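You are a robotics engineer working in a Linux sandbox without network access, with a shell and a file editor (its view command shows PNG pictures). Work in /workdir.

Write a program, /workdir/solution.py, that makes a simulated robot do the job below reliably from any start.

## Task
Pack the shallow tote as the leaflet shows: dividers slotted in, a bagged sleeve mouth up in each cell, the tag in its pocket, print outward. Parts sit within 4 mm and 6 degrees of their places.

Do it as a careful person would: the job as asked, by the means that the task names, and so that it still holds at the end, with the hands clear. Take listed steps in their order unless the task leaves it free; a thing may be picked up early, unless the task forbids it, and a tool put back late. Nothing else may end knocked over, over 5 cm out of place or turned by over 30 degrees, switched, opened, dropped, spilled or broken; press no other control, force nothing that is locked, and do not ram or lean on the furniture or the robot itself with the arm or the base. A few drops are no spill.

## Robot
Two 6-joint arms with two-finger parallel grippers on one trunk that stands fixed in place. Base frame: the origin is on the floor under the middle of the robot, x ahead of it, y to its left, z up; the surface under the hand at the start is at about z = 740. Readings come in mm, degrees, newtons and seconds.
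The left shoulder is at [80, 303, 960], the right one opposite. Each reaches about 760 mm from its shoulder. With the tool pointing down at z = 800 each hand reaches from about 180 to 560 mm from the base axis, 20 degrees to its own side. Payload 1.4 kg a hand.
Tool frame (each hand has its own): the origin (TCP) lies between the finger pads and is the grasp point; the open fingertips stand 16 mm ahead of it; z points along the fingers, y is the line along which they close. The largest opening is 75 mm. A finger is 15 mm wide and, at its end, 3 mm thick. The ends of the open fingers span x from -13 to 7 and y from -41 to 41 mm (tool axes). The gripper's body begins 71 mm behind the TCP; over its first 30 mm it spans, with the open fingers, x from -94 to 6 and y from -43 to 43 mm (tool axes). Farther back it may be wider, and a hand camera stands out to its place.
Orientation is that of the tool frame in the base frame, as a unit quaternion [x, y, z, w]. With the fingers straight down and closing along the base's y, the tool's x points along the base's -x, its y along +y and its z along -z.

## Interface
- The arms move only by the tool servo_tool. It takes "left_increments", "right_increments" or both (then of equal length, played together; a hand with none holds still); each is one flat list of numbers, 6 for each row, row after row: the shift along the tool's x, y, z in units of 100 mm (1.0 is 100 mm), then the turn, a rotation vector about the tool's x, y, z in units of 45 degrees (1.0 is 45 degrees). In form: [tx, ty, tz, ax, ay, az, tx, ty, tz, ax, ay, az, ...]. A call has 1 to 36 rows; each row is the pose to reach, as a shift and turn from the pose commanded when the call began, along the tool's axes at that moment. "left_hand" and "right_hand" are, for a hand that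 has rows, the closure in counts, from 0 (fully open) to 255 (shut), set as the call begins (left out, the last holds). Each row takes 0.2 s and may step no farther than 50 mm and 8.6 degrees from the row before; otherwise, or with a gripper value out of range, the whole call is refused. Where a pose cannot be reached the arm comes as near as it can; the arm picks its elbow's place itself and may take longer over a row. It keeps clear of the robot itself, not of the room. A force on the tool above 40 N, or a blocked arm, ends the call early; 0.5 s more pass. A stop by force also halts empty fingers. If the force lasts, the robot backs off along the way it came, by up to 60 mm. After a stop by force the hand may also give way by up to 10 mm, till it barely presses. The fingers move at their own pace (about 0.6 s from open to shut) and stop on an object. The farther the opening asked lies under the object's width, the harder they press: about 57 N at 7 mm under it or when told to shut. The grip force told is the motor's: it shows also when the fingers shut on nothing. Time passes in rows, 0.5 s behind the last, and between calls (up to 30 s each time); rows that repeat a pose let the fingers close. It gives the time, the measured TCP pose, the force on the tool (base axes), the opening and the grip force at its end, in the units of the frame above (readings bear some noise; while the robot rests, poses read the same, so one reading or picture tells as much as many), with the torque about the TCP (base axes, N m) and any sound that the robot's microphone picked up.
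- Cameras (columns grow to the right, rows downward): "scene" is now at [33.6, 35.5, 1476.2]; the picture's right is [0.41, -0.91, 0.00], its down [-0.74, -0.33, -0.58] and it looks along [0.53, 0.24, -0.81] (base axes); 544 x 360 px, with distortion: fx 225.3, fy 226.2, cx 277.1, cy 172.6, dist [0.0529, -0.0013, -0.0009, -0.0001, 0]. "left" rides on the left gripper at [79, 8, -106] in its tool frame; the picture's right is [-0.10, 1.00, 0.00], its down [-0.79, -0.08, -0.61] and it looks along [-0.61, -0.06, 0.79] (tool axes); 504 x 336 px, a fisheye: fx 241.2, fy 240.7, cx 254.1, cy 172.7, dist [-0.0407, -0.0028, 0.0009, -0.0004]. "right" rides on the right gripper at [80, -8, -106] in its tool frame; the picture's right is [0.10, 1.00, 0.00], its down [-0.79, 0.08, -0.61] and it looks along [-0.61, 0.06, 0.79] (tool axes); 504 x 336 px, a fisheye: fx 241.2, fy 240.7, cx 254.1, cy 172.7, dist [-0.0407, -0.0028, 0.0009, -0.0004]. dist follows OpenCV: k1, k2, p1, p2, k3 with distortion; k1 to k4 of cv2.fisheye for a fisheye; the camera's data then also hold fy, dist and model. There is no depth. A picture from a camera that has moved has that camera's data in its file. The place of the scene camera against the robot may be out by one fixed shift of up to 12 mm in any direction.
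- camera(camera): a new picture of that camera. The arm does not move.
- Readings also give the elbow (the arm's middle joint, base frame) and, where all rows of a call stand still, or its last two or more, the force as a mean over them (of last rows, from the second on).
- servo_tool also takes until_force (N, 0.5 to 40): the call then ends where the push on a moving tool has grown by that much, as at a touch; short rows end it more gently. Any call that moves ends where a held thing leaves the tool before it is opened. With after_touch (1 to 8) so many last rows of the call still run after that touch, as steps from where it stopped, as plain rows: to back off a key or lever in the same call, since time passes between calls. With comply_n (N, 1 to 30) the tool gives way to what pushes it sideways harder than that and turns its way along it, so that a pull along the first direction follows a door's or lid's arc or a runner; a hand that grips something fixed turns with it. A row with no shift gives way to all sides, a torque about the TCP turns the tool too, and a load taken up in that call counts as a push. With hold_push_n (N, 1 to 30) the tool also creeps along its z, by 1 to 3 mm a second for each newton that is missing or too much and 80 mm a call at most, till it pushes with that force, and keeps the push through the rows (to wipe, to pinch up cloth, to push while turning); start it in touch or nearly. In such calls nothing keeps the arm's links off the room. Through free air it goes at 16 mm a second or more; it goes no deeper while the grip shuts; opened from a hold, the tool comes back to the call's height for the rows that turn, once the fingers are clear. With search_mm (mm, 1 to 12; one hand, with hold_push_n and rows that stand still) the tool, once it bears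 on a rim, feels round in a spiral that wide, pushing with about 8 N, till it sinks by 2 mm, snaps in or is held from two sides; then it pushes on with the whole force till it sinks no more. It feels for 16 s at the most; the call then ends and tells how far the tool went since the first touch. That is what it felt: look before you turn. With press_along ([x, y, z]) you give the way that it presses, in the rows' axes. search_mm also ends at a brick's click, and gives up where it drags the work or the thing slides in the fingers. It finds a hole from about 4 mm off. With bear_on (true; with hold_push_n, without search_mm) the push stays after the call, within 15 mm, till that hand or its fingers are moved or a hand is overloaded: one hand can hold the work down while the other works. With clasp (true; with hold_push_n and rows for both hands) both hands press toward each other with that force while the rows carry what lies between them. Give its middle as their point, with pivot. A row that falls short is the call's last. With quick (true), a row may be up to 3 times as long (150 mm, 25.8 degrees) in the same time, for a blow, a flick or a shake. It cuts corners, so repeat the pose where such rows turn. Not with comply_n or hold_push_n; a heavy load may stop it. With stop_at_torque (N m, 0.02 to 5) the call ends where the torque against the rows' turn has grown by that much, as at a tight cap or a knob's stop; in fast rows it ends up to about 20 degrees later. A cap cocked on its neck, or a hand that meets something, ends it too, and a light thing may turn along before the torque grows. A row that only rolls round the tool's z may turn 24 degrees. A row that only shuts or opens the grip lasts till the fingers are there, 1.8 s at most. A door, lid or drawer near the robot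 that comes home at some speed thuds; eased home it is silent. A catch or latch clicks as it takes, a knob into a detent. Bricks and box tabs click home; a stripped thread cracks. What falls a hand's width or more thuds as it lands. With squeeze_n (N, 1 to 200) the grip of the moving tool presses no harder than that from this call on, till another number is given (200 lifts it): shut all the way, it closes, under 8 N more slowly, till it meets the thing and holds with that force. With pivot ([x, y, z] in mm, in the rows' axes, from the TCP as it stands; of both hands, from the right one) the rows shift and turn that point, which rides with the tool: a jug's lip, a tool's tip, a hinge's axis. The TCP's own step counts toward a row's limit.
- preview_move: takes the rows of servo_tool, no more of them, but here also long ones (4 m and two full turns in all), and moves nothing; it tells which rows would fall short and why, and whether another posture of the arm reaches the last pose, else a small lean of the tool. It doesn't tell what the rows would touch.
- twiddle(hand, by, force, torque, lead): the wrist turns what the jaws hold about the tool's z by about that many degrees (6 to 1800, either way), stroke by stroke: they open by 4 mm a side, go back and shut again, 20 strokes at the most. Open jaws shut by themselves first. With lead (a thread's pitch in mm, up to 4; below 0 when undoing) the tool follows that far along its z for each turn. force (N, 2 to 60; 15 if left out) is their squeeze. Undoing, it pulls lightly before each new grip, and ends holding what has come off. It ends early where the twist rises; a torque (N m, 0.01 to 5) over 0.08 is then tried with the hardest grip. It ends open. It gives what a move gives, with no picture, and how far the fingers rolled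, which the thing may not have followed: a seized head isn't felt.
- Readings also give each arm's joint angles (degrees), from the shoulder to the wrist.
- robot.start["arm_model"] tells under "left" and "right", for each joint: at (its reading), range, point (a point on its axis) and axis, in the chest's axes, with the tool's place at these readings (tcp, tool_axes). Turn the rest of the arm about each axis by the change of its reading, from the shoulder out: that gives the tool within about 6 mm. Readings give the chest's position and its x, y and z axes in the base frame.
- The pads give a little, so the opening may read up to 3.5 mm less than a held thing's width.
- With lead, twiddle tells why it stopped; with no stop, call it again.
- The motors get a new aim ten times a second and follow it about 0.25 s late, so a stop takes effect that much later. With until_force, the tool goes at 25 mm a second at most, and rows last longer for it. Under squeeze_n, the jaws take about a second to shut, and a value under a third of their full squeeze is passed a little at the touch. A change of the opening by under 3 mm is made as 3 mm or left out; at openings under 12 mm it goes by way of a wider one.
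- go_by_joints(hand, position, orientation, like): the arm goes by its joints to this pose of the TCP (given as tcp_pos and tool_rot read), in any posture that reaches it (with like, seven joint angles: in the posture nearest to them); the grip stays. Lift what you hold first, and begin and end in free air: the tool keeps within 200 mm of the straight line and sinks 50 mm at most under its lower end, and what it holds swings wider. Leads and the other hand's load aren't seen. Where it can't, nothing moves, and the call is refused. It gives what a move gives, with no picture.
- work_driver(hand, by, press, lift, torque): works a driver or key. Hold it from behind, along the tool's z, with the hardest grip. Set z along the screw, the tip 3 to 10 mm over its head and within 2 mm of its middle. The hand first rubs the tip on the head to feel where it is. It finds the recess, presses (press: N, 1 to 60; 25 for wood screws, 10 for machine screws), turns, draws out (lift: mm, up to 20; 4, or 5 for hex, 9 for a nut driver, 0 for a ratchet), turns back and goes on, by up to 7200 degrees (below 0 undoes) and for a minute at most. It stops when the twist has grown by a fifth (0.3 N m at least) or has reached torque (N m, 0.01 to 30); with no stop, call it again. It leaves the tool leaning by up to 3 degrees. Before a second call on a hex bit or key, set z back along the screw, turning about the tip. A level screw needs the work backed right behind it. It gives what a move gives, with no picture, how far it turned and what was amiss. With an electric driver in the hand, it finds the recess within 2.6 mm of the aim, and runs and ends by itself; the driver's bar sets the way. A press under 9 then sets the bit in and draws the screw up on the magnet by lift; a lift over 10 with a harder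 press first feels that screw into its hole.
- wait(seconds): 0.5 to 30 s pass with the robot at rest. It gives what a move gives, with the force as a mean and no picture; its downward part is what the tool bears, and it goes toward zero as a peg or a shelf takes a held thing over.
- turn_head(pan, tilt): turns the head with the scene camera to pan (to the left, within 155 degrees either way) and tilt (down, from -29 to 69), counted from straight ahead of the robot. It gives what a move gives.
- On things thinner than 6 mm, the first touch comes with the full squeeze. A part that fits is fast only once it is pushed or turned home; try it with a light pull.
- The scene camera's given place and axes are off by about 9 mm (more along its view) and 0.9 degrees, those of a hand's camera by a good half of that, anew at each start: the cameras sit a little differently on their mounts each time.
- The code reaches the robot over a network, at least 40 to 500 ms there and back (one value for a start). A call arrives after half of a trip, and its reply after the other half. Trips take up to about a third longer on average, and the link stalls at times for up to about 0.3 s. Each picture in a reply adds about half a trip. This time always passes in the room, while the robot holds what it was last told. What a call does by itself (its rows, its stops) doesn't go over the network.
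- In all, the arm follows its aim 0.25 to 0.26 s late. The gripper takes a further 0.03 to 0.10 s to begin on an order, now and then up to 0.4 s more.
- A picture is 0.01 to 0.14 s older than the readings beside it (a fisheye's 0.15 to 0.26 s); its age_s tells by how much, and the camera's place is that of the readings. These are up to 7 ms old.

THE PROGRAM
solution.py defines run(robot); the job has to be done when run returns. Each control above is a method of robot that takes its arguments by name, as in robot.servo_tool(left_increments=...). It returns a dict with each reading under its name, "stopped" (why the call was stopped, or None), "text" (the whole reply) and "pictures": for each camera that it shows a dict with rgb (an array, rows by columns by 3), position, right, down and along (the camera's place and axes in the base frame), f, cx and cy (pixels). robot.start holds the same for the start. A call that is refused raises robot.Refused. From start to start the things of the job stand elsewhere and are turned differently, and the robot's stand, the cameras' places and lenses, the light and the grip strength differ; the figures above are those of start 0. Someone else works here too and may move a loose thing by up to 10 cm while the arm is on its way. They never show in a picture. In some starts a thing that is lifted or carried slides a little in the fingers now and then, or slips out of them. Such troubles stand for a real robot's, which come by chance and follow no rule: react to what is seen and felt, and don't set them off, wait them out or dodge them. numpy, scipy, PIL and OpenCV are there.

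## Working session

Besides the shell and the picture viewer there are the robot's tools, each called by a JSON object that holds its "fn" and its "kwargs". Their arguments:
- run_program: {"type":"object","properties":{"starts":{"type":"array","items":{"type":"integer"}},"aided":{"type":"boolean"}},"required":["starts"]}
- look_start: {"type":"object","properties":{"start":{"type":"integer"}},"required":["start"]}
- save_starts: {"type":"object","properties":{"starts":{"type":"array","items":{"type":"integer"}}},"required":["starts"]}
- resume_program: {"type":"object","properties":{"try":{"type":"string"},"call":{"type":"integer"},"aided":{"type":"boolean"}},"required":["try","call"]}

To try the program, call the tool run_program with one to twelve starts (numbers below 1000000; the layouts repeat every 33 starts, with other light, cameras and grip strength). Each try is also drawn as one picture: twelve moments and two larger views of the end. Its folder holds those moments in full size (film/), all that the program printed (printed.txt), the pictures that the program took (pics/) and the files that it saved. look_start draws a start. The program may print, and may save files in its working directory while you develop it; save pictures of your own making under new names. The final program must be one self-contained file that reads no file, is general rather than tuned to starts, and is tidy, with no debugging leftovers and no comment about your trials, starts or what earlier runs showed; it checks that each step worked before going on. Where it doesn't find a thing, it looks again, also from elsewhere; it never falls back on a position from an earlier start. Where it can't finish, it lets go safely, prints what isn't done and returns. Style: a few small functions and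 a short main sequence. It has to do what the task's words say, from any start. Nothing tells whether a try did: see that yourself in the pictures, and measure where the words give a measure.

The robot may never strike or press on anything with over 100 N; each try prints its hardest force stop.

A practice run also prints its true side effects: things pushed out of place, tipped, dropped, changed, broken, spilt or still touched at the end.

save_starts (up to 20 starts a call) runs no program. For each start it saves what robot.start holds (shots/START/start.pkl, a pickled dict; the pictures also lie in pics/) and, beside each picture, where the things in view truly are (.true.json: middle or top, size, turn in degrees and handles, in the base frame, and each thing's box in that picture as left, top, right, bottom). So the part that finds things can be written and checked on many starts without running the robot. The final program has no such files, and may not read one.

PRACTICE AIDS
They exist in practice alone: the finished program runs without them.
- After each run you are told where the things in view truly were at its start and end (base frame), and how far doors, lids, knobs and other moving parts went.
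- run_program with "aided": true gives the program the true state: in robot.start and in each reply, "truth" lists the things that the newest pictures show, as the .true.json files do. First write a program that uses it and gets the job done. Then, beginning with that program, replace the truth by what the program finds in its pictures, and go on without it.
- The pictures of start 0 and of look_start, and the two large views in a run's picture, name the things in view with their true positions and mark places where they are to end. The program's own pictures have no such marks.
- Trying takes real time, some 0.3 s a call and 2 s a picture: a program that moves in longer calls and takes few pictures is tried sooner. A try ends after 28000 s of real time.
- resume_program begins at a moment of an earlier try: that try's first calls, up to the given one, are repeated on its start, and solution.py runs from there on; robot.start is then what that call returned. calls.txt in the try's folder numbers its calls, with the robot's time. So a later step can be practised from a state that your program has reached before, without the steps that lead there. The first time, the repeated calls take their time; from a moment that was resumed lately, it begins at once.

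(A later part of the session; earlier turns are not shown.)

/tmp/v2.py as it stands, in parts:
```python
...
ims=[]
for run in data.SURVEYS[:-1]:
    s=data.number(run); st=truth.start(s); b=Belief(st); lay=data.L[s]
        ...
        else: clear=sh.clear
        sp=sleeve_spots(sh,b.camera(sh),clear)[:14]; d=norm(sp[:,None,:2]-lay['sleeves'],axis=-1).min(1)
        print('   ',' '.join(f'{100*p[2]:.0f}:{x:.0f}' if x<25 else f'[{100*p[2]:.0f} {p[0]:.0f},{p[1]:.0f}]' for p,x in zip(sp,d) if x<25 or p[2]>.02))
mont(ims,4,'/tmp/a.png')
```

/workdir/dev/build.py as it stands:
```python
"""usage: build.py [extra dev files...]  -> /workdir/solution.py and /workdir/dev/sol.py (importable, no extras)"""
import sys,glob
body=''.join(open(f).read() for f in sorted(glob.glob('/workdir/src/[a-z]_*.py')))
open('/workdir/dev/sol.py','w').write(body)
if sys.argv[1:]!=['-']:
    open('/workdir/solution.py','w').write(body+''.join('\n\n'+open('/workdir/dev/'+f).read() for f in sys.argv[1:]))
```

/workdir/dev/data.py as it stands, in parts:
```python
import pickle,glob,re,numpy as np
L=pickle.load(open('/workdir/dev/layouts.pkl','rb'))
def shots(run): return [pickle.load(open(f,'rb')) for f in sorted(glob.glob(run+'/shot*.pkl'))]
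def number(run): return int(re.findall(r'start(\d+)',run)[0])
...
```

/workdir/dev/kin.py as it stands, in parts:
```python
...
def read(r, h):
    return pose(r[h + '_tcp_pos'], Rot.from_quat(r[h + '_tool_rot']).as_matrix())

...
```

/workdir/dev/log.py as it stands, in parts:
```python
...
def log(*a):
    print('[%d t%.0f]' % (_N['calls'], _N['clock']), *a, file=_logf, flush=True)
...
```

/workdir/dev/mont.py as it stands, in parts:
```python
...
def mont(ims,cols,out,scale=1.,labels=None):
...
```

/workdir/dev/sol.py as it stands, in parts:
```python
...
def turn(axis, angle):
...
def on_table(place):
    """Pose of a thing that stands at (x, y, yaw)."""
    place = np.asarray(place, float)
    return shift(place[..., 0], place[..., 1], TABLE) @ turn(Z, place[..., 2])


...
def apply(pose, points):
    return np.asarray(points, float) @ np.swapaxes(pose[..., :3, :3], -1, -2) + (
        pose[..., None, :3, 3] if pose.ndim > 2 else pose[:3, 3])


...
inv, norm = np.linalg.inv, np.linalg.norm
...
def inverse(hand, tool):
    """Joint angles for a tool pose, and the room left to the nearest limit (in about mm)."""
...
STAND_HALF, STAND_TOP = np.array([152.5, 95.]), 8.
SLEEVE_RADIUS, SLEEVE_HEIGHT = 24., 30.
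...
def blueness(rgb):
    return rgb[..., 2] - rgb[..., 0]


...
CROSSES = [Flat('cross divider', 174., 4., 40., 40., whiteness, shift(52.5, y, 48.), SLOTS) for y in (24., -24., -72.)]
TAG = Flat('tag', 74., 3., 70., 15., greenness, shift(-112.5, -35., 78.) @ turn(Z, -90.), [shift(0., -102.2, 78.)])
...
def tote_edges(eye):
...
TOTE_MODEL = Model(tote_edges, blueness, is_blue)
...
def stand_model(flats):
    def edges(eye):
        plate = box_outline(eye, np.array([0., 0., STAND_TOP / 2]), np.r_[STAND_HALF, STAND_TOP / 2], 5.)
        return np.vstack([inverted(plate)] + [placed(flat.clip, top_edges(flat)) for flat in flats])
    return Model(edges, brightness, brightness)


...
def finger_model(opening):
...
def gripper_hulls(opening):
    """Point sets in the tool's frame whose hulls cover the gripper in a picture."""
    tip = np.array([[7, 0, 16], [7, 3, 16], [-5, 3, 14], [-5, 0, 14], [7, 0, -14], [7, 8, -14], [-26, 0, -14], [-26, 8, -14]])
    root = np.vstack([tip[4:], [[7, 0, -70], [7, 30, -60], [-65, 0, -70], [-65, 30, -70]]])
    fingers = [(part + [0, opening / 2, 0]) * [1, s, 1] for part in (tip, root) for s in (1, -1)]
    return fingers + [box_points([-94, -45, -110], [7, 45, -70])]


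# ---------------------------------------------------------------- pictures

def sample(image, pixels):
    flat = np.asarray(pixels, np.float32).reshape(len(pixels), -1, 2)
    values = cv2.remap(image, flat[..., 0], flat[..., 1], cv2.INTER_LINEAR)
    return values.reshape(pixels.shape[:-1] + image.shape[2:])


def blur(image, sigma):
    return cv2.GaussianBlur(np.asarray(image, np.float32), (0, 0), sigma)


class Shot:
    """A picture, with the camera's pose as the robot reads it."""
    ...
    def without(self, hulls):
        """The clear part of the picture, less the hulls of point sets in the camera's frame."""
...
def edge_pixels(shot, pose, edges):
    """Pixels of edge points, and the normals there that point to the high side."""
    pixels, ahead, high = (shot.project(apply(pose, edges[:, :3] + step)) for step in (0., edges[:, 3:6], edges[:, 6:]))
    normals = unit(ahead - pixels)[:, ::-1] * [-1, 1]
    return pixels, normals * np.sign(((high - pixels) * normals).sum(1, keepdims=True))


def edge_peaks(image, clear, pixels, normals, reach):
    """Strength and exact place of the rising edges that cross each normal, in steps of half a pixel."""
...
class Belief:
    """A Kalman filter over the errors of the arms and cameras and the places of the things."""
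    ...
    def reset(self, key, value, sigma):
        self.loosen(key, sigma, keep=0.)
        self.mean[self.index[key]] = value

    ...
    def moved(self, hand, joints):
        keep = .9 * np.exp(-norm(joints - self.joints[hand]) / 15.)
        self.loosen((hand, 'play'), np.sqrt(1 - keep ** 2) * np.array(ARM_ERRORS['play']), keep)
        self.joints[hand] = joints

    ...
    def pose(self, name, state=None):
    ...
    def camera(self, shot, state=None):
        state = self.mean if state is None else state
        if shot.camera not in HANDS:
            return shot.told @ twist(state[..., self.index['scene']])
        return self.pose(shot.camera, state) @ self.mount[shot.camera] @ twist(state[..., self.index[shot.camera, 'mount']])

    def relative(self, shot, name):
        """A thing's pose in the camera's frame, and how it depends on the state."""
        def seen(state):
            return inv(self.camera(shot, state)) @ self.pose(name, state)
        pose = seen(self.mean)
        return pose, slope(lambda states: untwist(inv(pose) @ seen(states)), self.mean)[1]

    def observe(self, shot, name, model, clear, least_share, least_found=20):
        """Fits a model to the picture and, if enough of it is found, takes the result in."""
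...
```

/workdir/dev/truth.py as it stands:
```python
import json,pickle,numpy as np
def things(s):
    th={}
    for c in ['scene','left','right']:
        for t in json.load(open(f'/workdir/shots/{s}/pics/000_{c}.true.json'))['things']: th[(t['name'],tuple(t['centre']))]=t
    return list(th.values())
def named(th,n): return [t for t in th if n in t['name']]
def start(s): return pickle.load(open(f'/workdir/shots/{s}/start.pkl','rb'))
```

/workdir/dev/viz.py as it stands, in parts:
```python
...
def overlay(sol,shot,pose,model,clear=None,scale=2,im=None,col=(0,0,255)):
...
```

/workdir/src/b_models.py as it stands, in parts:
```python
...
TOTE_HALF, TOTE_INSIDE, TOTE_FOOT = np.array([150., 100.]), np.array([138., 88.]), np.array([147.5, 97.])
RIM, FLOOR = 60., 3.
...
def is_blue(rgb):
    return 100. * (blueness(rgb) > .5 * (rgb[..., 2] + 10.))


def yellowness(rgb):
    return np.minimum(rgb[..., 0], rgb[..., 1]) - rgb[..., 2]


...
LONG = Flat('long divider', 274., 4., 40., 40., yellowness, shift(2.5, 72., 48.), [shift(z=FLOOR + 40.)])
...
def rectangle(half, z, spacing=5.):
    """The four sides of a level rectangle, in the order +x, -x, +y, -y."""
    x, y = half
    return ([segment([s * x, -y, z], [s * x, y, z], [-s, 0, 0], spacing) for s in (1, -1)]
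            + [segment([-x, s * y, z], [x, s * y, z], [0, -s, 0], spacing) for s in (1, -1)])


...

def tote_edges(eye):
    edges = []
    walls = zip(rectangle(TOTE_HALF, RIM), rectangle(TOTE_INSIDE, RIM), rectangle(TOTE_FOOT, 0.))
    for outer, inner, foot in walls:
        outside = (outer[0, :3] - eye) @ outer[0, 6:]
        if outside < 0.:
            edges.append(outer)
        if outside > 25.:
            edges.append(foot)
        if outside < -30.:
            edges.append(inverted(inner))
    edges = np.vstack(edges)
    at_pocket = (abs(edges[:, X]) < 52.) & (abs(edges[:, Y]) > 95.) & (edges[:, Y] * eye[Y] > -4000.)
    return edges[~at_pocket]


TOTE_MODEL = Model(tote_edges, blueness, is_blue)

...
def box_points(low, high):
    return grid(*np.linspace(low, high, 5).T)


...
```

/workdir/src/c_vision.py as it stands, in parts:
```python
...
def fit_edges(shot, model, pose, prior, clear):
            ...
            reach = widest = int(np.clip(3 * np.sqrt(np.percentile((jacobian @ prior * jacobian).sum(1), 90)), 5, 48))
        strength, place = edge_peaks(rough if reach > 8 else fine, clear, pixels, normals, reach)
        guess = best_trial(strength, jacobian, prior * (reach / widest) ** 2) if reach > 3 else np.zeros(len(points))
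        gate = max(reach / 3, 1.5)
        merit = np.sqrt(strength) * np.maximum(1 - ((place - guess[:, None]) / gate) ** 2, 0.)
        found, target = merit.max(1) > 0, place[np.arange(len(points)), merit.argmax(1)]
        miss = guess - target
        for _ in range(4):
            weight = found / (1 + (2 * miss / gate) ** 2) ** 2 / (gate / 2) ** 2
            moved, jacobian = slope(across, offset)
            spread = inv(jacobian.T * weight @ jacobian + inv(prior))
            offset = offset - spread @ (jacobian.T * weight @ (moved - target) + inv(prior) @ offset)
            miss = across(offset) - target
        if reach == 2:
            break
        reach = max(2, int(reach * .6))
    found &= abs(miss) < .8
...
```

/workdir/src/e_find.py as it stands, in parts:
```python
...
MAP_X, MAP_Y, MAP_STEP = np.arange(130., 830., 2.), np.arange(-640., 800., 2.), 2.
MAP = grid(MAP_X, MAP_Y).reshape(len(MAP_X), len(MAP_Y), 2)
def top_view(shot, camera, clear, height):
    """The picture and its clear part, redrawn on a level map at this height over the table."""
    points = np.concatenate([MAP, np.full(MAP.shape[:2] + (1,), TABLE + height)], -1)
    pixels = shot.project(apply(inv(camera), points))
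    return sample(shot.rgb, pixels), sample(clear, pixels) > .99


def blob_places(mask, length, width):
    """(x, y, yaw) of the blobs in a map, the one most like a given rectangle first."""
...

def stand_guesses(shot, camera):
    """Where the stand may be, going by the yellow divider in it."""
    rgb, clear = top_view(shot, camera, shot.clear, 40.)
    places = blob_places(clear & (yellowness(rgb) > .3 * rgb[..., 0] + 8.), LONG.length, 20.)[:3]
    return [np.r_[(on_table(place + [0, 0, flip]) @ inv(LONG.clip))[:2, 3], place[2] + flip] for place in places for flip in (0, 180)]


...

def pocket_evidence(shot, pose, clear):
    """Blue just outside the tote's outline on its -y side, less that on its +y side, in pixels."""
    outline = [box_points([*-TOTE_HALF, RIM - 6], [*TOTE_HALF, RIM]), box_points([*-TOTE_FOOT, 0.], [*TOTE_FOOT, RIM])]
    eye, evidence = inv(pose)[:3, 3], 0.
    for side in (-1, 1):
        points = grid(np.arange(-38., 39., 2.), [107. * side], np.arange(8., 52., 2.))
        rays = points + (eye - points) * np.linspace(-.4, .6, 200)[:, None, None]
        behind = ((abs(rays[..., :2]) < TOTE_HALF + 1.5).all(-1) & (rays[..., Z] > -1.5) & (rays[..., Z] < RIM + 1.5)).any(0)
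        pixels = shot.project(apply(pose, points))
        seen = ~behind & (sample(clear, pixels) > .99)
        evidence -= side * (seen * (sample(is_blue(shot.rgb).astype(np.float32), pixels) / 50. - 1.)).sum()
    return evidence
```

View /tmp/a.png

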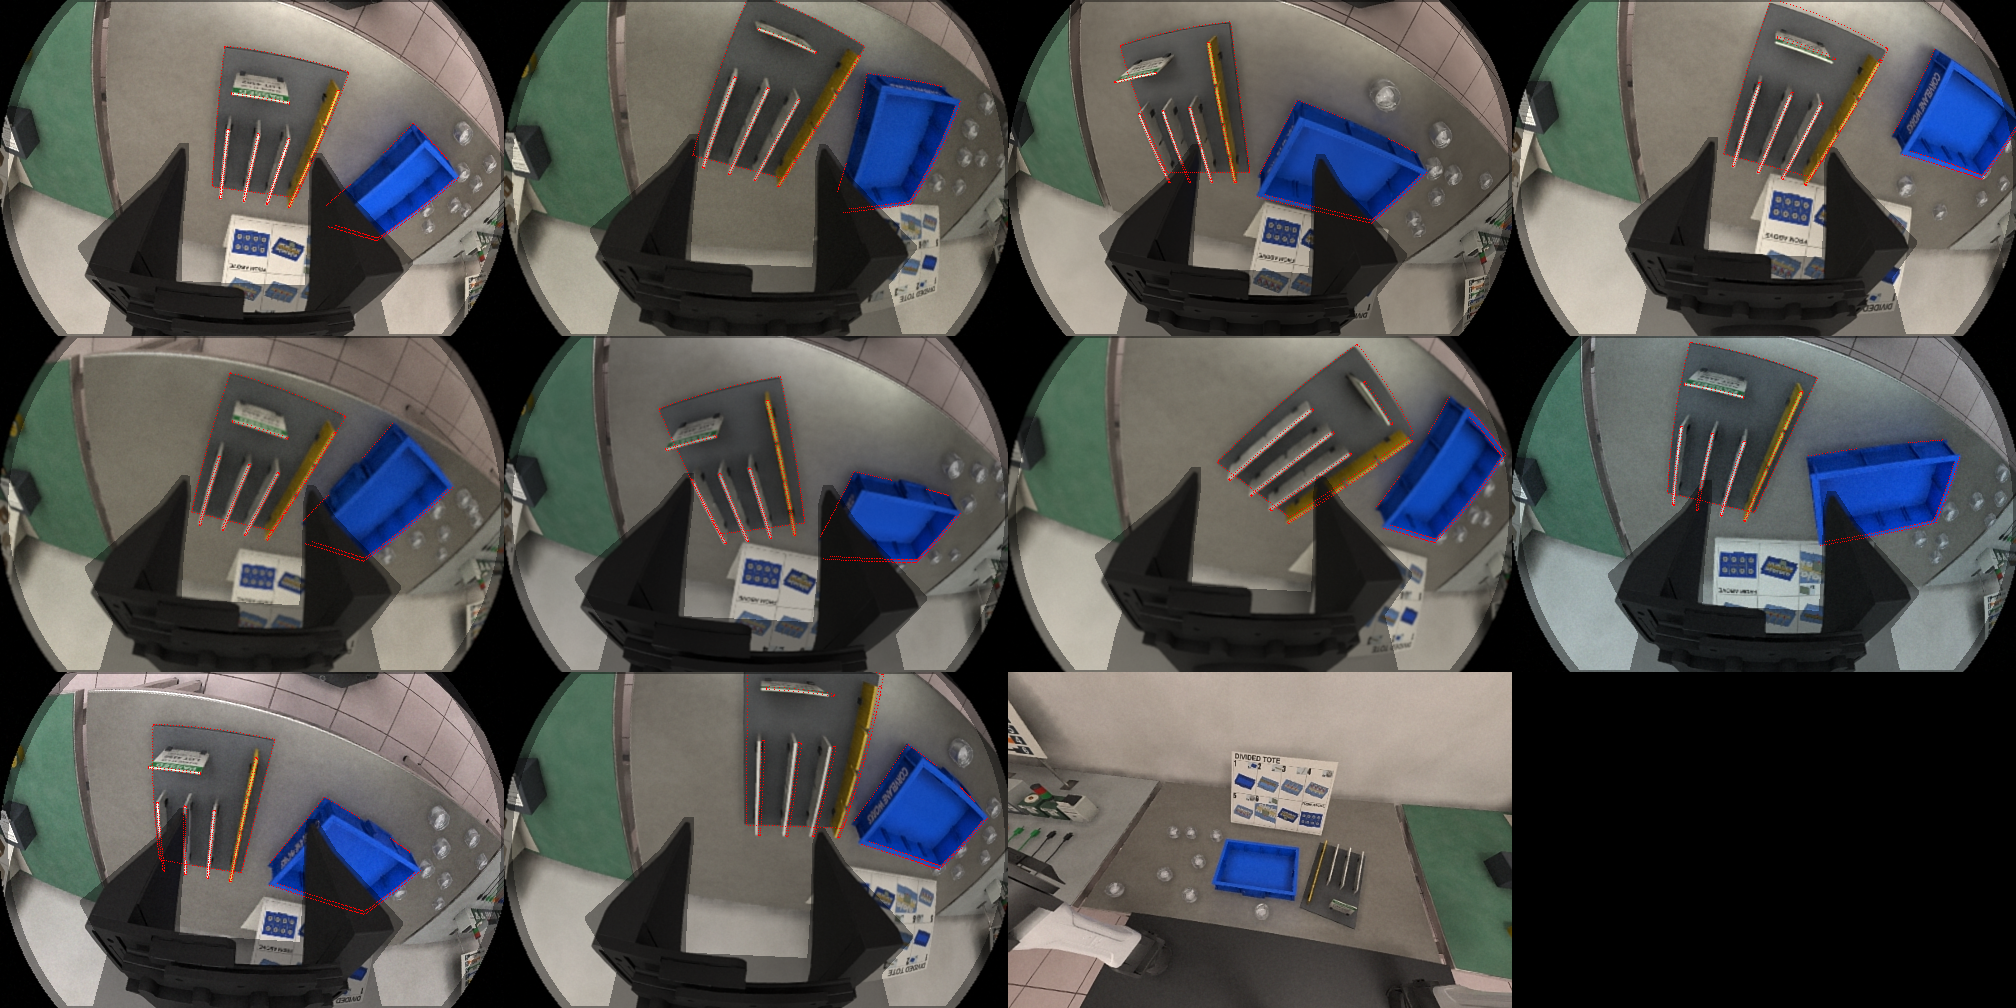

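```bash
cd /workdir; cat > /tmp/v3.py <<'EOF'
import sys,pickle,glob,time,copy; sys.path[:0]=['/workdir/dev']
import sol; from sol import *
import truth,viz,data; from mont import mont
np.set_printoptions(precision=2,suppress=True,linewidth=200)
ims=[];R={}
for run in data.SURVEYS:
    s=data.number(run); st=truth.start(s); lay=data.L[s]
    S=[Shot(c,p) for c,p,_ in data.shots(run)]
    for k,sh in enumerate(S[1:]):
        b=Belief(st)
        h=sh.camera; s0=Shot(h,st['pictures'][h]); b.observe(s0,h,finger_model(75),s0.clear,.5)
        b.reset('tote',lay['tote'],[1,1,.5]); b.moved(h,inverse(h,sh.told@inv(b.mount[h]))[0])
        clear=sh.without([apply(inv(b.camera(sh))@b.pose(h),p) for p in gripper_hulls(75)])
        b.observe(sh,'tote',TOTE_MODEL,clear,.3); T=b.relative(sh,'tote')[0]
        E=tote_edges(inv(T)[:3,3]); px,n=edge_pixels(sh,T,E); seen=sample(clear,px)>.99
        stg,pl=edge_peaks(blur(blueness(sh.rgb),.6),clear,px,n,3); i=np.arange(len(E)); j=stg.argmax(1)
        kind=np.where(E[:,2]==0,'foot',np.where((abs(E[:,0])==150)|(abs(E[:,1])==100),'outer','inner'))
        ax=np.where(abs(E[:,6])>.5,'x','y')
        for q in i[seen]: R.setdefault(kind[q]+ax[q],[]).append((stg[q,j[q]],pl[q,j[q]]))
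        if (s,k) in((4,2),(2,2),(22,0),(14,1)):
            im=viz.overlay(sol,sh,T,TOTE_MODEL,None,4); c=(np.median(px[seen],0)*4).astype(int); x0=np.clip(c[0]-450,0,2016-900);y0=np.clip(c[1]-330,0,1344-660); ims.append(im[y0:y0+660,x0:x0+900])
for k,v in R.items():
    v=np.array(v); f=v[:,0]>0; print(k,len(v),f.mean().round(2),np.percentile(v[f,0],[10,50,90]),np.percentile(v[f,1],[10,30,50,70,90]))
mont(ims,2,'/tmp/a.png')
EOF
python /tmp/v3.py
```

```text
footx 800 0.99 [26.34 43.93 68.12] [-0.3  -0.11  0.    0.11  0.29]
outerx 1200 1.0 [ 74.18  84.65 102.31] [-0.31 -0.1   0.01  0.1   0.34]
innerx 1057 0.53 [ 9.1  19.81 32.65] [-2.2  -1.3  -0.89 -0.34 -0.07]
outery 1820 1.0 [ 74.4   86.77 103.07] [-0.27 -0.09 -0.02  0.06  0.27]
innery 1648 0.39 [ 9.7  20.47 32.26] [-2.08 -0.67 -0.33 -0.11  0.13]
footy 884 0.99 [29.59 50.89 64.11] [-0.32 -0.05  0.06  0.17  0.37]
```

View /tmp/a.png

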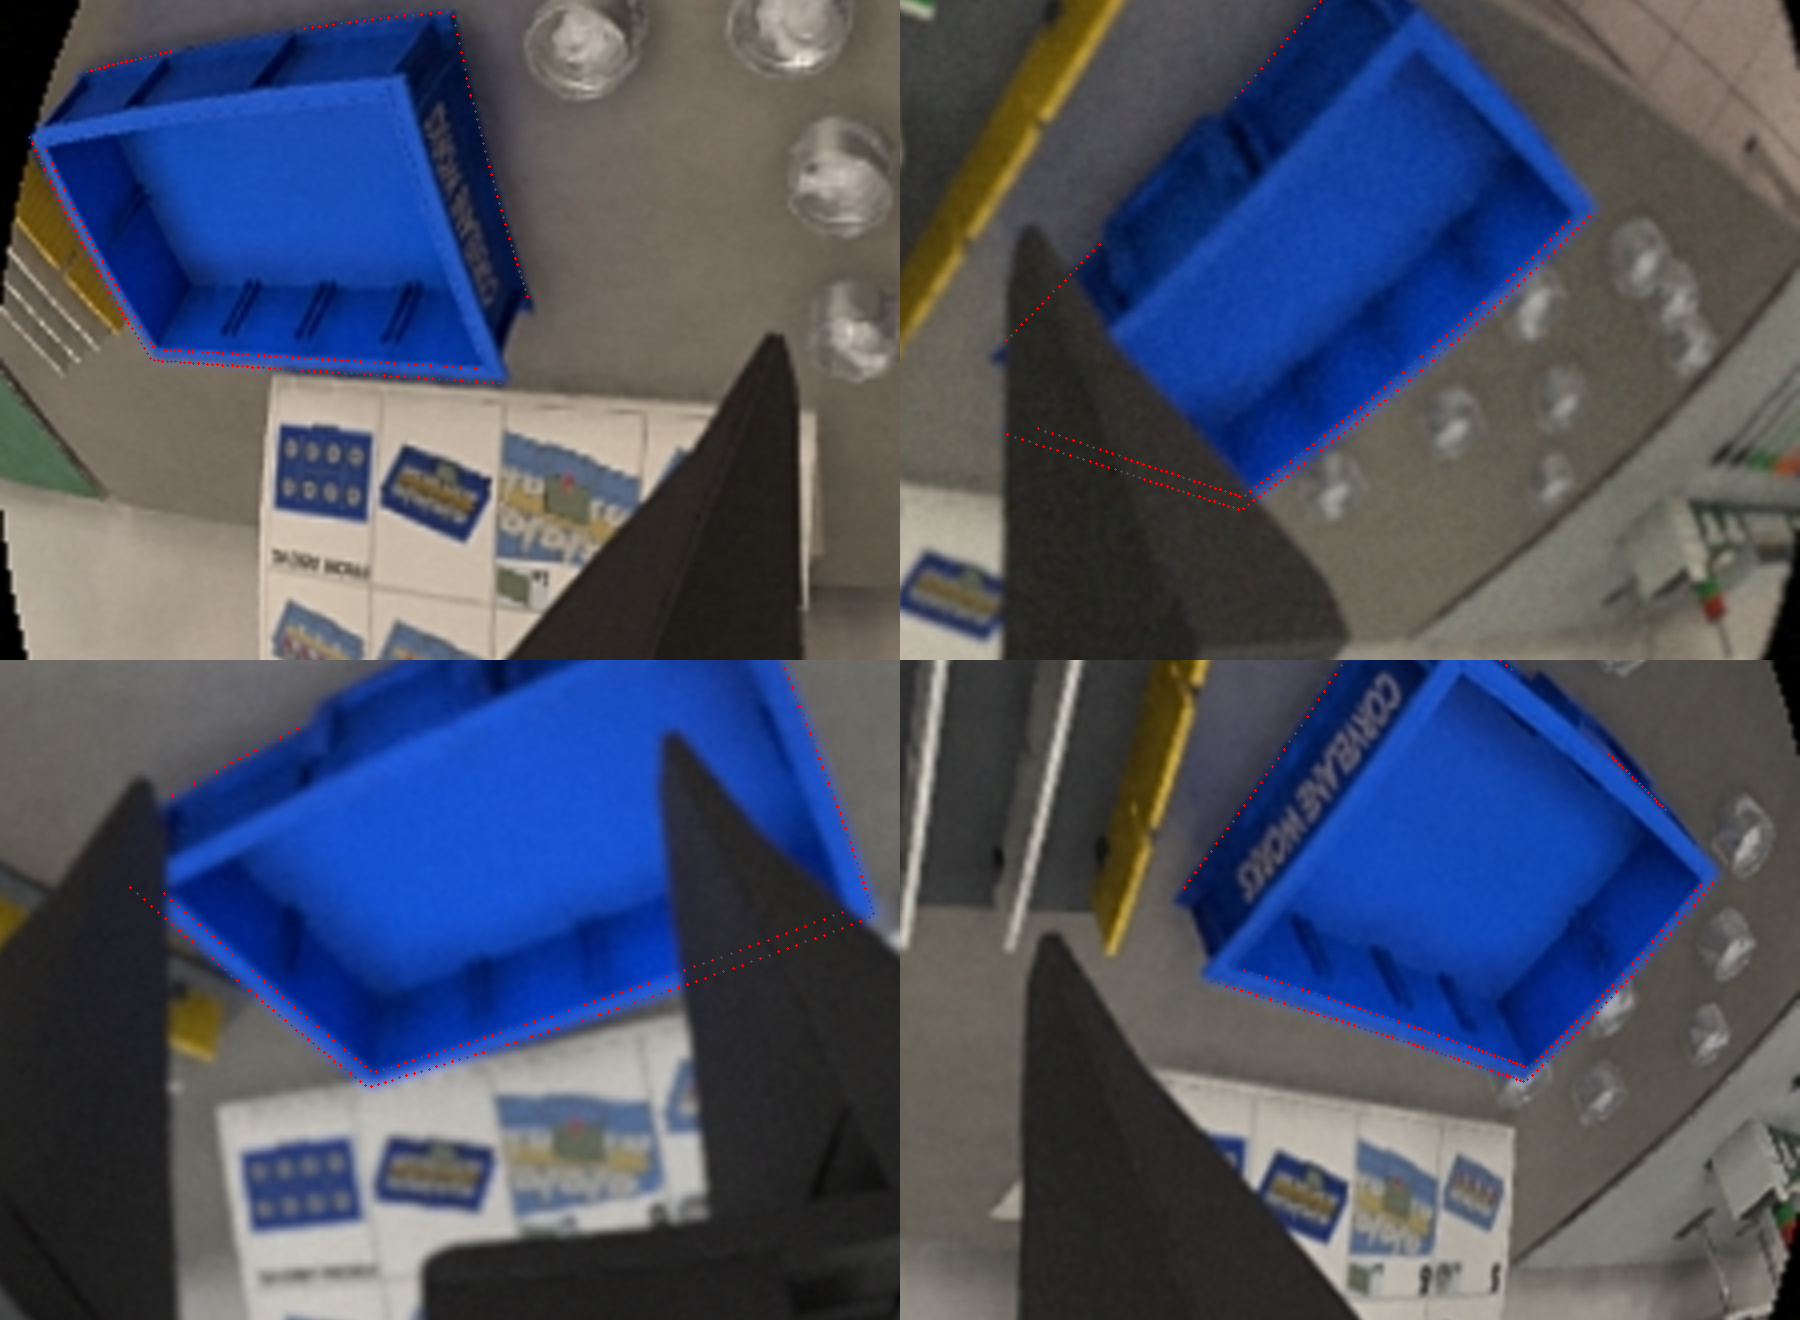

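```bash
cd /workdir; python - <<'EOF'
import re
s=open('src/b_models.py').read()
a=s.index('def tote_edges'); b=s.index('TOTE_MODEL =')
s=s[:a]+'''def tote_edges(eye):
    """The tote's outline: the rim of the far walls and the foot of the near ones."""
    edges = [np.zeros((0, 9))]
    for rim, foot in zip(rectangle(TOTE_HALF, RIM), rectangle(TOTE_FOOT, 0.)):
        outside = (rim[0, :3] - eye) @ rim[0, 6:]
        if not 0. <= outside <= 25.:
            edges.append(foot if outside > 0. else rim)
    edges = np.vstack(edges)
    at_pocket = (abs(edges[:, X]) < 52.) & (abs(edges[:, Y]) > 95.) & (edges[:, Y] * eye[Y] > -4000.)
    return edges[~at_pocket]


'''+s[b:]
open('src/b_models.py','w').write(s)
s=open('src/c_vision.py').read()
s=s.replace("weight = found / (1 + (2 * miss / gate) ** 2) ** 2 / (gate / 2) ** 2","weight = found / (1 + (2 * miss / gate) ** 2) ** 2 / gate ** 2 * min(2., 200. / len(points))")
open('src/c_vision.py','w').write(s)
s=open('src/e_find.py').read()
a=s.index('def stand_guesses'); b=s.index('def pocket_evidence')
s=s[:a]+'''def relief(image):
    """How far a map stands out from its wider surroundings."""
    return blur(image, 1.) - cv2.medianBlur(np.clip(image + .5, 0, 255).astype(np.uint8), 45)


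def stand_guesses(shot, camera):
    """Where the stand may be, going by the yellow divider in it."""
    rgb, clear = top_view(shot, camera, shot.clear, 42.)
    places = blob_places(clear & (yellowness(rgb) > 20.) & (relief(yellowness(rgb)) > 12.), LONG.length, 20.)[:3]
    return [np.r_[(on_table(place + [0, 0, flip]) @ inv(LONG.clip))[:2, 3], place[2] + flip] for place in places for flip in (0, 180)]


def sleeve_spots(shot, camera, clear, tote):
    """(x, y, strength) of the small grey spots on the table that the tote stands on, the strongest first."""
    rgb, clear = top_view(shot, camera, clear, 12.)
    tones = np.log(rgb + 20.)
    clear &= cv2.dilate(is_blue(rgb), np.ones((5, 5), np.uint8)) == 0
    table = np.median(tones[clear & (norm(MAP - tote[:2], axis=-1) < 260.)], 0)
    busy = blur(np.minimum(abs(relief(100. * tones.mean(-1) - 300.)), 25.) * clear, 7.)
    (xx, xy), (_, yy) = (np.gradient(part) for part in np.gradient(busy))
    strength = -49. * ((xx + yy) / 2 + np.hypot((xx - yy) / 2, xy))
    ring = turn(Z, np.arange(0., 360., 10.))[:, :2, 0] * 44. / MAP_STEP
    spots = []
    for cell in np.argwhere((strength == cv2.dilate(strength, np.ones((25, 25), np.uint8))) & (strength > .8) & clear):
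        around = sample(tones, (cell + ring)[:, ::-1]) - table
        plain = (np.ptp(around, axis=1) < .12) & (abs(around.mean(1) - np.median(around)) < .15) & (abs(around.mean(1)) < .6)
        if np.ptp(blur(tones, 5.)[tuple(cell)] - table) < .2:
            spots.append([*MAP[tuple(cell)], strength[tuple(cell)] * plain.mean()])
    spots = np.array(spots).reshape(-1, 3)
    return spots[np.argsort(-spots[:, 2])]


'''+s[b:]
s=s.replace('''    outline = [box_points([*-TOTE_HALF, RIM - 6], [*TOTE_HALF, RIM]), box_points([*-TOTE_FOOT, 0.], [*TOTE_FOOT, RIM])]
''','').replace("TOTE_HALF + 1.5).all(-1) & (rays[..., Z] > -1.5) & (rays[..., Z] < RIM + 1.5)","TOTE_HALF + 2.5).all(-1) & (abs(rays[..., Z] - RIM / 2) < RIM / 2 + 2.)")
open('src/e_find.py','w').write(s)
EOF
python dev/build.py -; sed -i 's/data.SURVEYS\[:-1\]/data.SURVEYS/; s/sleeve_spots(sh,b.camera(sh),clear)/sleeve_spots(sh,b.camera(sh),clear,b["tote"])/; s/100\*p\[2\]/10*p[2]/g; s/p\[2\]>.02/p[2]>.6/' /tmp/v2.py; python /tmp/v2.py
```

```text
0: tote [97.2] [ 2.6 -0.6  0.1] stand [70.4 14. ] [ 0.2 -0.4  0.2]  T125/1.00 T135/0.94 T113/1.00 S464/0.80 
    err [-6.1  3.1  0.2] [-3.9 -0.4  0.3] pocket [-109.9 -225.1    0. ]
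    64:19 56:17 54:15 51:6 48:14 44:16 40:7 40:22 [33 242,388] [30 170,-502] [27 626,-76] [27 346,-114] [26 256,-198] [24 426,-228]
    56:9 55:13 45:11 43:5 42:13 40:9 36:21 [21 550,-314] 21:8 [19 514,-270] [19 278,702] [18 624,-56] [17 674,-244] [17 682,-292]
12: tote [98.1] [-3.5  1.7 -0.1] stand [21.4 91.8] [-0.8  3.1 -0.2]  T151/0.99 T167/1.00 T140/1.00 S427/0.76 
    err [  -8.1    6.  -179.4] [-6.8  4.5  0.6] pocket [89.7  0.   0. ]
    45:18 43:11 39:21 35:18 35:19 [35 272,-242] 33:23 31:19 30:15 [27 296,-86] [26 546,-290] [26 578,-136] [22 268,760] [21 202,410]
    50:17 48:12 47:16 37:16 37:9 36:16 [33 400,688] [26 580,-122] [19 650,452] [16 282,754] [15 578,-300] [14 676,748] [14 776,468] [14 588,-244]
14: tote [98.9] [11.2 -0.6  0.3] stand [71.4 26.9] [-0.1 -2.4  0.3]  T127/0.88 T164/0.99 T135/0.99 S445/0.84 
    err [ 5.1 -5.6 -0.3] [ 0.7 -5.2 -0.8] pocket [39.  0.  0.]
    57:16 49:11 45:15 42:18 41:22 39:10 38:20 30:24 [28 174,-498] [28 264,-318] [27 274,-254] [26 728,-130] [26 506,-364] [25 400,-476]
    61:23 47:14 45:13 41:12 [35 670,310] [34 372,154] 32:9 [28 360,-20] 24:18 [21 344,604] [21 650,-418] [21 728,184] [16 686,-432] [15 662,-364]
19: tote [98.9] [ 0.2  2.1 -0.1] stand [19.2 88. ] [-2.4  2.2 -0.3]  T137/1.00 T114/1.00 T138/0.95 S346/0.60 
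    err [-12.1  -3.5   0.1] [-13.3  -5.2  -0.2] pocket [595.   0. 799.]
    50:14 49:3 48:6 43:8 40:10 40:5 39:16 [34 792,148] 33:3 [33 792,28] [30 292,-104] [28 284,-262] [27 426,-184] [22 338,-218]
    57:3 55:16 50:9 46:11 39:9 35:5 31:13 [31 532,154] [24 738,6] [22 508,-300] [20 460,-242] [15 566,-364] [14 608,686] [14 576,-254]
2: tote [98.9] [6.2 1.  0.2] stand [20.2 77.6] [ 1.1  1.1 -0.5]  T160/0.99 T176/1.00 T72/0.99 S258/0.43 
    err [   2.4    1.7 -179.9] [3.1 0.8 0.4] pocket [-858. -156.    0.]
    [45 178,-496] 42:12 39:21 37:14 37:7 [34 488,556] 34:10 31:7 30:1 [28 170,486] [27 274,358] [25 298,-288] [24 790,226] [24 658,-132]
    50:11 43:6 43:3 36:22 35:6 34:16 [22 656,-324] [19 364,654] [19 778,116] [18 314,498] 15:14 [14 494,-230] [12 824,20] [12 272,660]
22: tote [98.3] [16.9  3.  -0.2] stand [60.7 24.4] [ 0.7 -2.8 -0.6]  T144/1.00 T154/0.99 T107/0.98 S455/0.78 
    err [ -11.1   -3.6 -179.5] [-10.7  -6.6   0.1] pocket [  0.  -21.8   0. ]
    58:16 53:2 47:1 47:7 44:6 44:5 44:6 40:8 [33 418,-380] [27 342,-230] [26 720,-182] [25 686,-262] [25 168,-514] [23 252,-202]
    57:9 44:5 40:9 36:12 34:13 [32 706,-314] [30 562,-388] 28:7 [25 350,188] [24 330,462] [23 658,-218] [23 686,-270] [22 274,690] [19 530,-342]
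23: tote [99.4] [-0.8 -1.1 -0.2] stand [12.4 81.6] [ 0.8  1.3 -0.2]  T128/1.00 T104/1.00 T168/1.00 S233/0.41 
    err [-2.4 -0.4 -1. ] [-6.1 -2.2 -0. ] pocket [-304.1  -66.9    0. ]
    53:11 52:13 48:10 42:6 42:11 37:23 [35 330,-102] [28 250,-140] 27:6 27:22 [27 496,-280] [26 628,-30] [22 170,494] [22 802,60]
    47:5 41:18 39:7 35:6 34:3 30:15 [27 578,-122] [23 634,146] [23 640,-28] [21 658,368] [15 642,-484] [14 402,-146] [14 664,688] [14 530,-340]
27: tote [98.9] [-3.6  2.9  0.1] stand [18.2 79.4] [ 1.5 -0.6 -0. ]  T154/1.00 T176/0.99 T115/1.00 S500/0.91 
    err [7.2 2.8 0.1] [ 6.1  1.5 -0.2] pocket [858. 741.   0.]
    [47 256,354] 44:19 39:23 37:19 36:15 [34 182,-496] 32:23 32:22 [30 624,-216] 27:19 27:21 [26 340,-190] [24 604,-366] [21 270,-286]
    49:13 45:12 43:15 42:18 41:13 39:13 [31 688,120] 27:18 22:11 [19 338,650] [15 574,-392] [14 272,620] [14 642,-340] [14 526,-334]
32: tote [99.4] [-5.5 -6.4  0.7] stand [74.9 16.6] [ 1.5 -1.7  0.3]  T108/1.00 T171/1.00 T116/0.97 S393/0.84 
    err [  1.2   0.2 179.9] [ 0.3 -1.5 -0.4] pocket [  0.    0.  -18.7]
    48:12 46:19 44:12 44:18 43:17 42:22 38:14 [38 174,-506] 36:10 [29 174,494] [27 660,-198] [26 388,-382] [25 774,-90] [24 180,654]
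    53:10 48:12 47:20 44:13 41:11 33:18 [29 382,208] [25 790,302] [21 656,-436] [16 696,538] 15:18 [15 706,-380] [15 792,-110] [14 302,488]
4: tote [98.3] [ 5.7 -0.1 -0.1] stand [80.6 22.6] [-0.8 -0.2  0.2]  T162/0.99 T164/0.96 T170/0.97 S417/0.77 
    err [ -3.5  -3.3 179.6] [-2.7 -5.8 -0.4] pocket [168.5 217.6 172.3]
    48:8 47:3 45:5 43:7 41:11 41:5 40:17 [36 268,-272] 29:14 [29 790,404] [25 798,378] [25 796,282] [23 640,34] [22 534,-202]
    52:8 48:9 46:9 45:4 43:3 29:21 [22 624,202] [22 644,34] [21 468,-234] [20 560,-264] [19 500,-278] [18 626,424] [18 532,-174] [17 614,-428]
8: tote [98.3] [ 7.6  0.8 -0.4] stand [17.1 69.4] [-1.8  0.5 -0.4]  T158/0.99 T152/0.96 T163/0.93 S414/0.73 
    err [ -10.2    0.4 -179.8] [-8.3 -0.6 -0.2] pocket [321.1 516.6 355.4]
    51:8 50:12 50:8 47:5 46:16 43:12 38:6 36:13 [35 306,-194] [32 792,86] [32 246,-238] [26 622,-134] [26 518,-298] [24 386,-222]
    56:6 55:6 47:10 42:16 40:8 [29 248,702] 27:7 [22 552,-128] [21 738,68] [19 520,-306] [18 630,-130] [17 628,194] [16 502,492] [13 598,694]
```

```bash
cd /workdir; cat > /tmp/v4.py <<'EOF'
import sys,pickle,glob,time,copy; sys.path[:0]=['/workdir/dev']
import sol; from sol import *
import truth,viz,data; from mont import mont
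ims=[]
for run in data.SURVEYS:
    s=data.number(run)
    if s not in (27,2,12,8): continue
    st=truth.start(s); lay=data.L[s]; sc=[Shot(c,p) for c,p,_ in data.shots(run)][0]
    b=Belief(st); b.reset('tote',lay['tote'],[.5,.5,.3]); b.observe(sc,'tote',TOTE_MODEL,sc.clear,.4); b.reset('stand',lay['stand'],[.5,.5,.3]); b.observe(sc,'stand',stand_model([LONG,*CROSSES,TAG]),sc.clear,.4)
    rgb,clear=top_view(sc,b.camera(sc),sc.clear,15.)
    r=relief(100*np.log(rgb+20).mean(-1)-300)
    for im in (rgb[...,::-1],np.repeat(np.clip(128+r*5,0,255)[...,None],3,-1)):
        im=cv2.resize(im[:,330:].astype(np.uint8),None,fx=1.25,fy=1.25)
        for p in lay['sleeves']: cv2.circle(im,tuple(int(v) for v in ((p-MAP[0,330])/2*1.25)[::-1]),1,(0,0,255),-1)
        ims.append(im)
mont(ims,4,'/tmp/a.png')
EOF
python /tmp/v4.py
```

```text
(no output)
```

View /tmp/a.png

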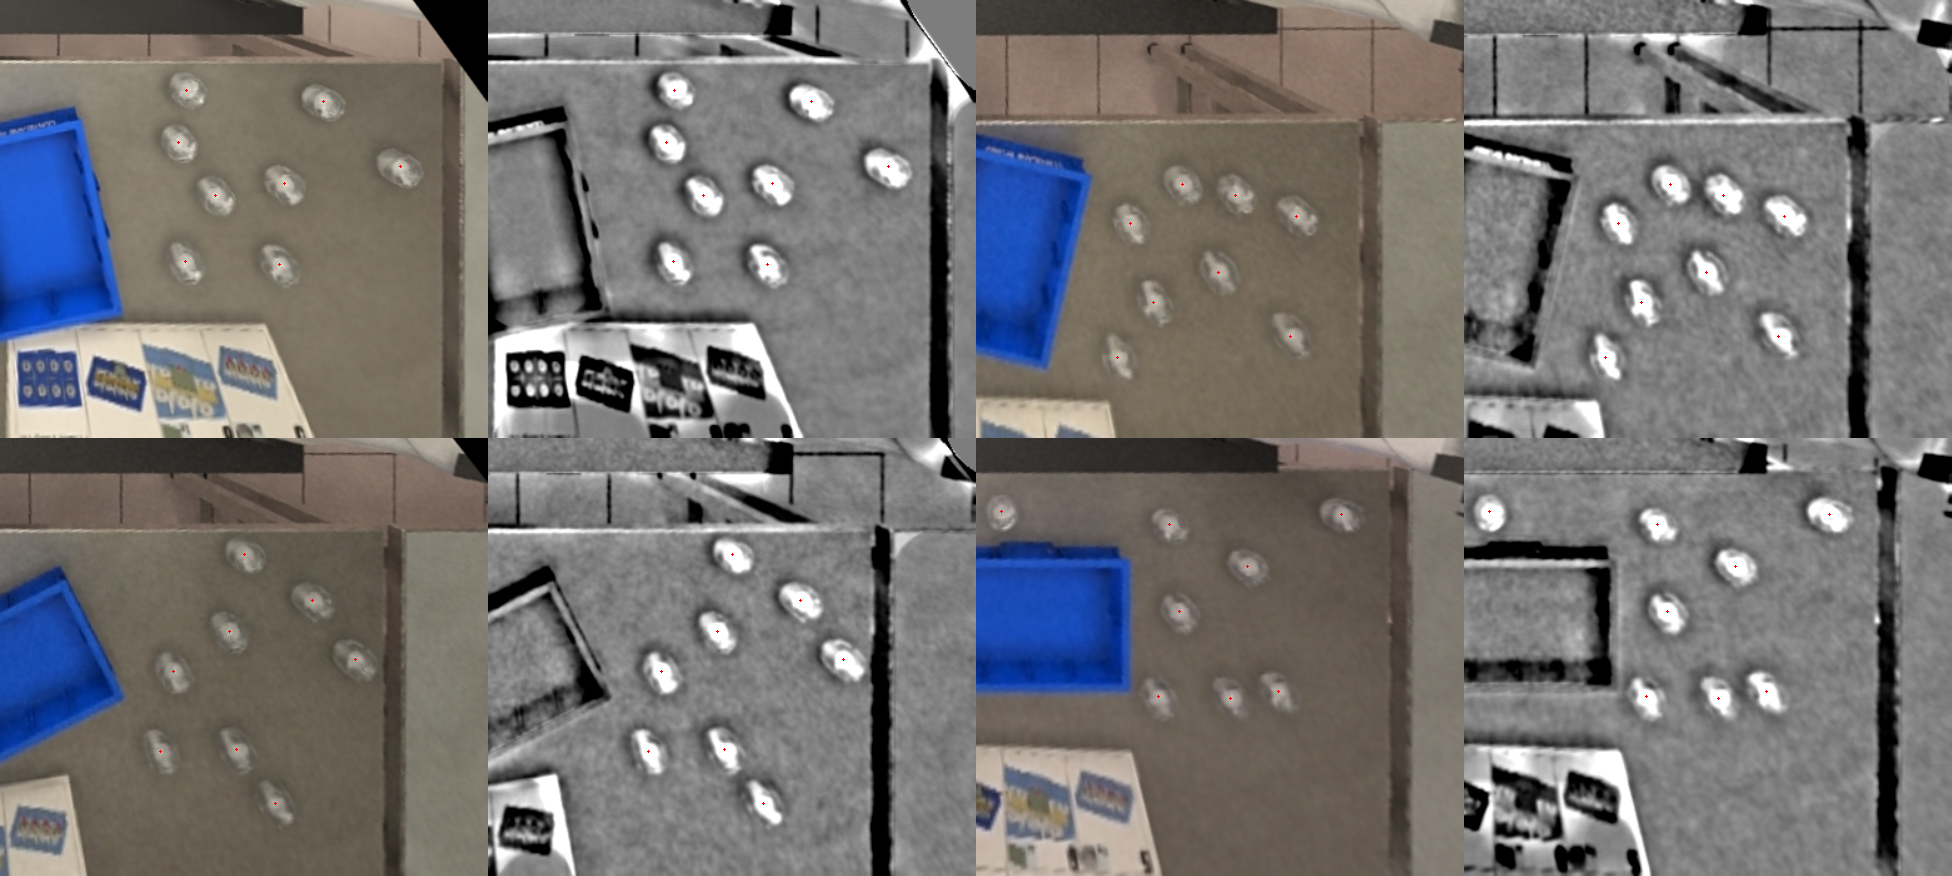

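```bash
cd /workdir; python - <<'EOF'
s=open('src/e_find.py').read()
a=s.index('def sleeve_spots'); b=s.index('def pocket_evidence')
s=s[:a]+'''def sleeve_spots(shot, camera, clear, tote):
    """(x, y, strength) of the small pale spots on the table that the tote stands on, the strongest first."""
    rgb, clear = top_view(shot, camera, clear, SLEEVE_HEIGHT / 2)
    tones = np.log(rgb + 20.)
    table = np.median(tones[clear & (is_blue(rgb) == 0) & (abs(norm(MAP - tote[:2], axis=-1) - 200.) < 40.)], 0)
    grey = np.ptp(blur(tones, 2.) - table, axis=-1) < .2
    pale = blur(np.clip(relief(100. * tones.mean(-1) - 300.), 0., 20.) * (clear & grey), 6.)
    (xx, xy), (_, yy) = (np.gradient(part) for part in np.gradient(pale))
    roundness = -36. * ((xx + yy) / 2 + np.hypot((xx - yy) / 2, xy))
    ring = turn(Z, np.arange(0., 360., 10.))[:, :2, 0] * 44. / MAP_STEP
    spots = []
    for cell in np.argwhere((pale == cv2.dilate(pale, np.ones((21, 21), np.uint8))) & (pale > 5.)):
        around = sample(tones, (cell + ring)[:, ::-1]) - table
        level = around.mean(1)
        plain = (np.ptp(around, axis=1) < .12) & (abs(level - np.median(level)) < .15) & (abs(level - .1) < .5)
        spots.append([*MAP[tuple(cell)], plain.mean() * np.sqrt(pale[tuple(cell)] * max(roundness[tuple(cell)], 0.))])
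    spots = np.array(spots).reshape(-1, 3)
    return spots[np.argsort(-spots[:, 2])]


'''+s[b:]
open('src/e_find.py','w').write(s)
EOF
cat > /tmp/v5.py <<'EOF'
import sys,pickle,glob,time,copy; sys.path[:0]=['/workdir/dev']
import sol; from sol import *
import truth,viz,data; from mont import mont
for run in data.SURVEYS:
    s=data.number(run)
    st=truth.start(s); lay=data.L[s]; sc=[Shot(c,p) for c,p,_ in data.shots(run)][0]
    b=Belief(st); b.reset('tote',lay['tote'],[.5,.5,.3]); b.observe(sc,'tote',TOTE_MODEL,sc.clear,.4); b.reset('stand',lay['stand'],[.5,.5,.3]); b.observe(sc,'stand',stand_model([LONG,*CROSSES,TAG]),sc.clear,.4)
    clear=sc.without([apply(b.relative(sc,'stand')[0],box_points([*-STAND_HALF,0],[*STAND_HALF,78]))])
    sp=sleeve_spots(sc,b.camera(sc),clear,b['tote'])[:11]; d=norm(sp[:,None,:2]-lay['sleeves'],axis=-1).min(1)
    print(s,' '.join(f'{10*p[2]:.0f}:{x:.0f}' if x<25 else f'[{10*p[2]:.0f} {p[0]:.0f},{p[1]:.0f}]' for p,x in zip(sp,d)))
EOF
python dev/build.py -; python /tmp/v5.py
```

```text
0 82:9 79:9 78:9 72:8 71:9 67:7 66:10 58:13 [38 290,730] [30 778,-160] [27 272,-360]
12 75:3 70:5 63:4 58:6 57:2 56:1 54:1 49:3 [29 672,428] [28 198,-144] [27 214,716]
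14 82:6 74:4 69:5 68:5 67:6 66:2 64:6 59:7 [51 270,-342] [34 292,626] [32 190,304]
19 72:12 70:12 70:11 70:6 66:8 58:9 58:8 55:6 [30 758,-210] [28 168,516] [26 656,204]
2 67:3 64:2 62:3 61:3 59:2 58:2 [56 302,-310] 54:5 47:4 [41 782,-164] [34 794,218]
22 88:9 85:8 76:8 72:11 71:12 70:10 69:13 48:2 [35 288,734] [34 284,298] [30 762,202]
23 77:7 74:4 74:6 68:6 64:5 56:1 51:5 50:2 [33 760,-34] [27 668,358] [26 168,516]
27 69:4 61:6 60:4 [60 268,-310] 59:2 57:3 56:4 55:4 48:7 [34 700,112] [27 272,-390]
32 73:5 70:7 70:7 67:8 64:8 [64 312,-312] 64:6 64:10 63:5 [46 768,-90] [34 254,-254]
4 76:11 71:1 70:8 67:8 64:5 62:4 47:4 47:7 [29 770,38] [27 640,422] [26 198,-140]
8 73:6 72:3 69:6 68:2 67:3 67:5 63:5 46:1 [32 758,-156] [30 742,192] [24 654,248]
```

```bash
cd /workdir; cat > /tmp/v6.py <<'EOF'
import sys,pickle,glob,time,copy; sys.path[:0]=['/workdir/dev']
import sol; from sol import *
import truth,viz,data; from mont import mont
ims=[]
for run in data.SURVEYS:
    s=data.number(run)
    if s not in (27,2,32,14): continue
    st=truth.start(s); lay=data.L[s]; sc=[Shot(c,p) for c,p,_ in data.shots(run)][0]
    b=Belief(st); b.reset('tote',lay['tote'],[.5,.5,.3]); b.observe(sc,'tote',TOTE_MODEL,sc.clear,.4)
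    rgb,clear=top_view(sc,b.camera(sc),sc.clear,15.)
    r=relief(100*np.log(rgb+20).mean(-1)-300)
    for im in (rgb[...,::-1],np.repeat(np.clip(128+r*5,0,255)[...,None],3,-1)):
        ims.append(cv2.resize(im[:170,50:280].astype(np.uint8),None,fx=1.7,fy=1.7))
mont(ims,4,'/tmp/a.png')
EOF
python /tmp/v6.py
```

```text
(no output)
```

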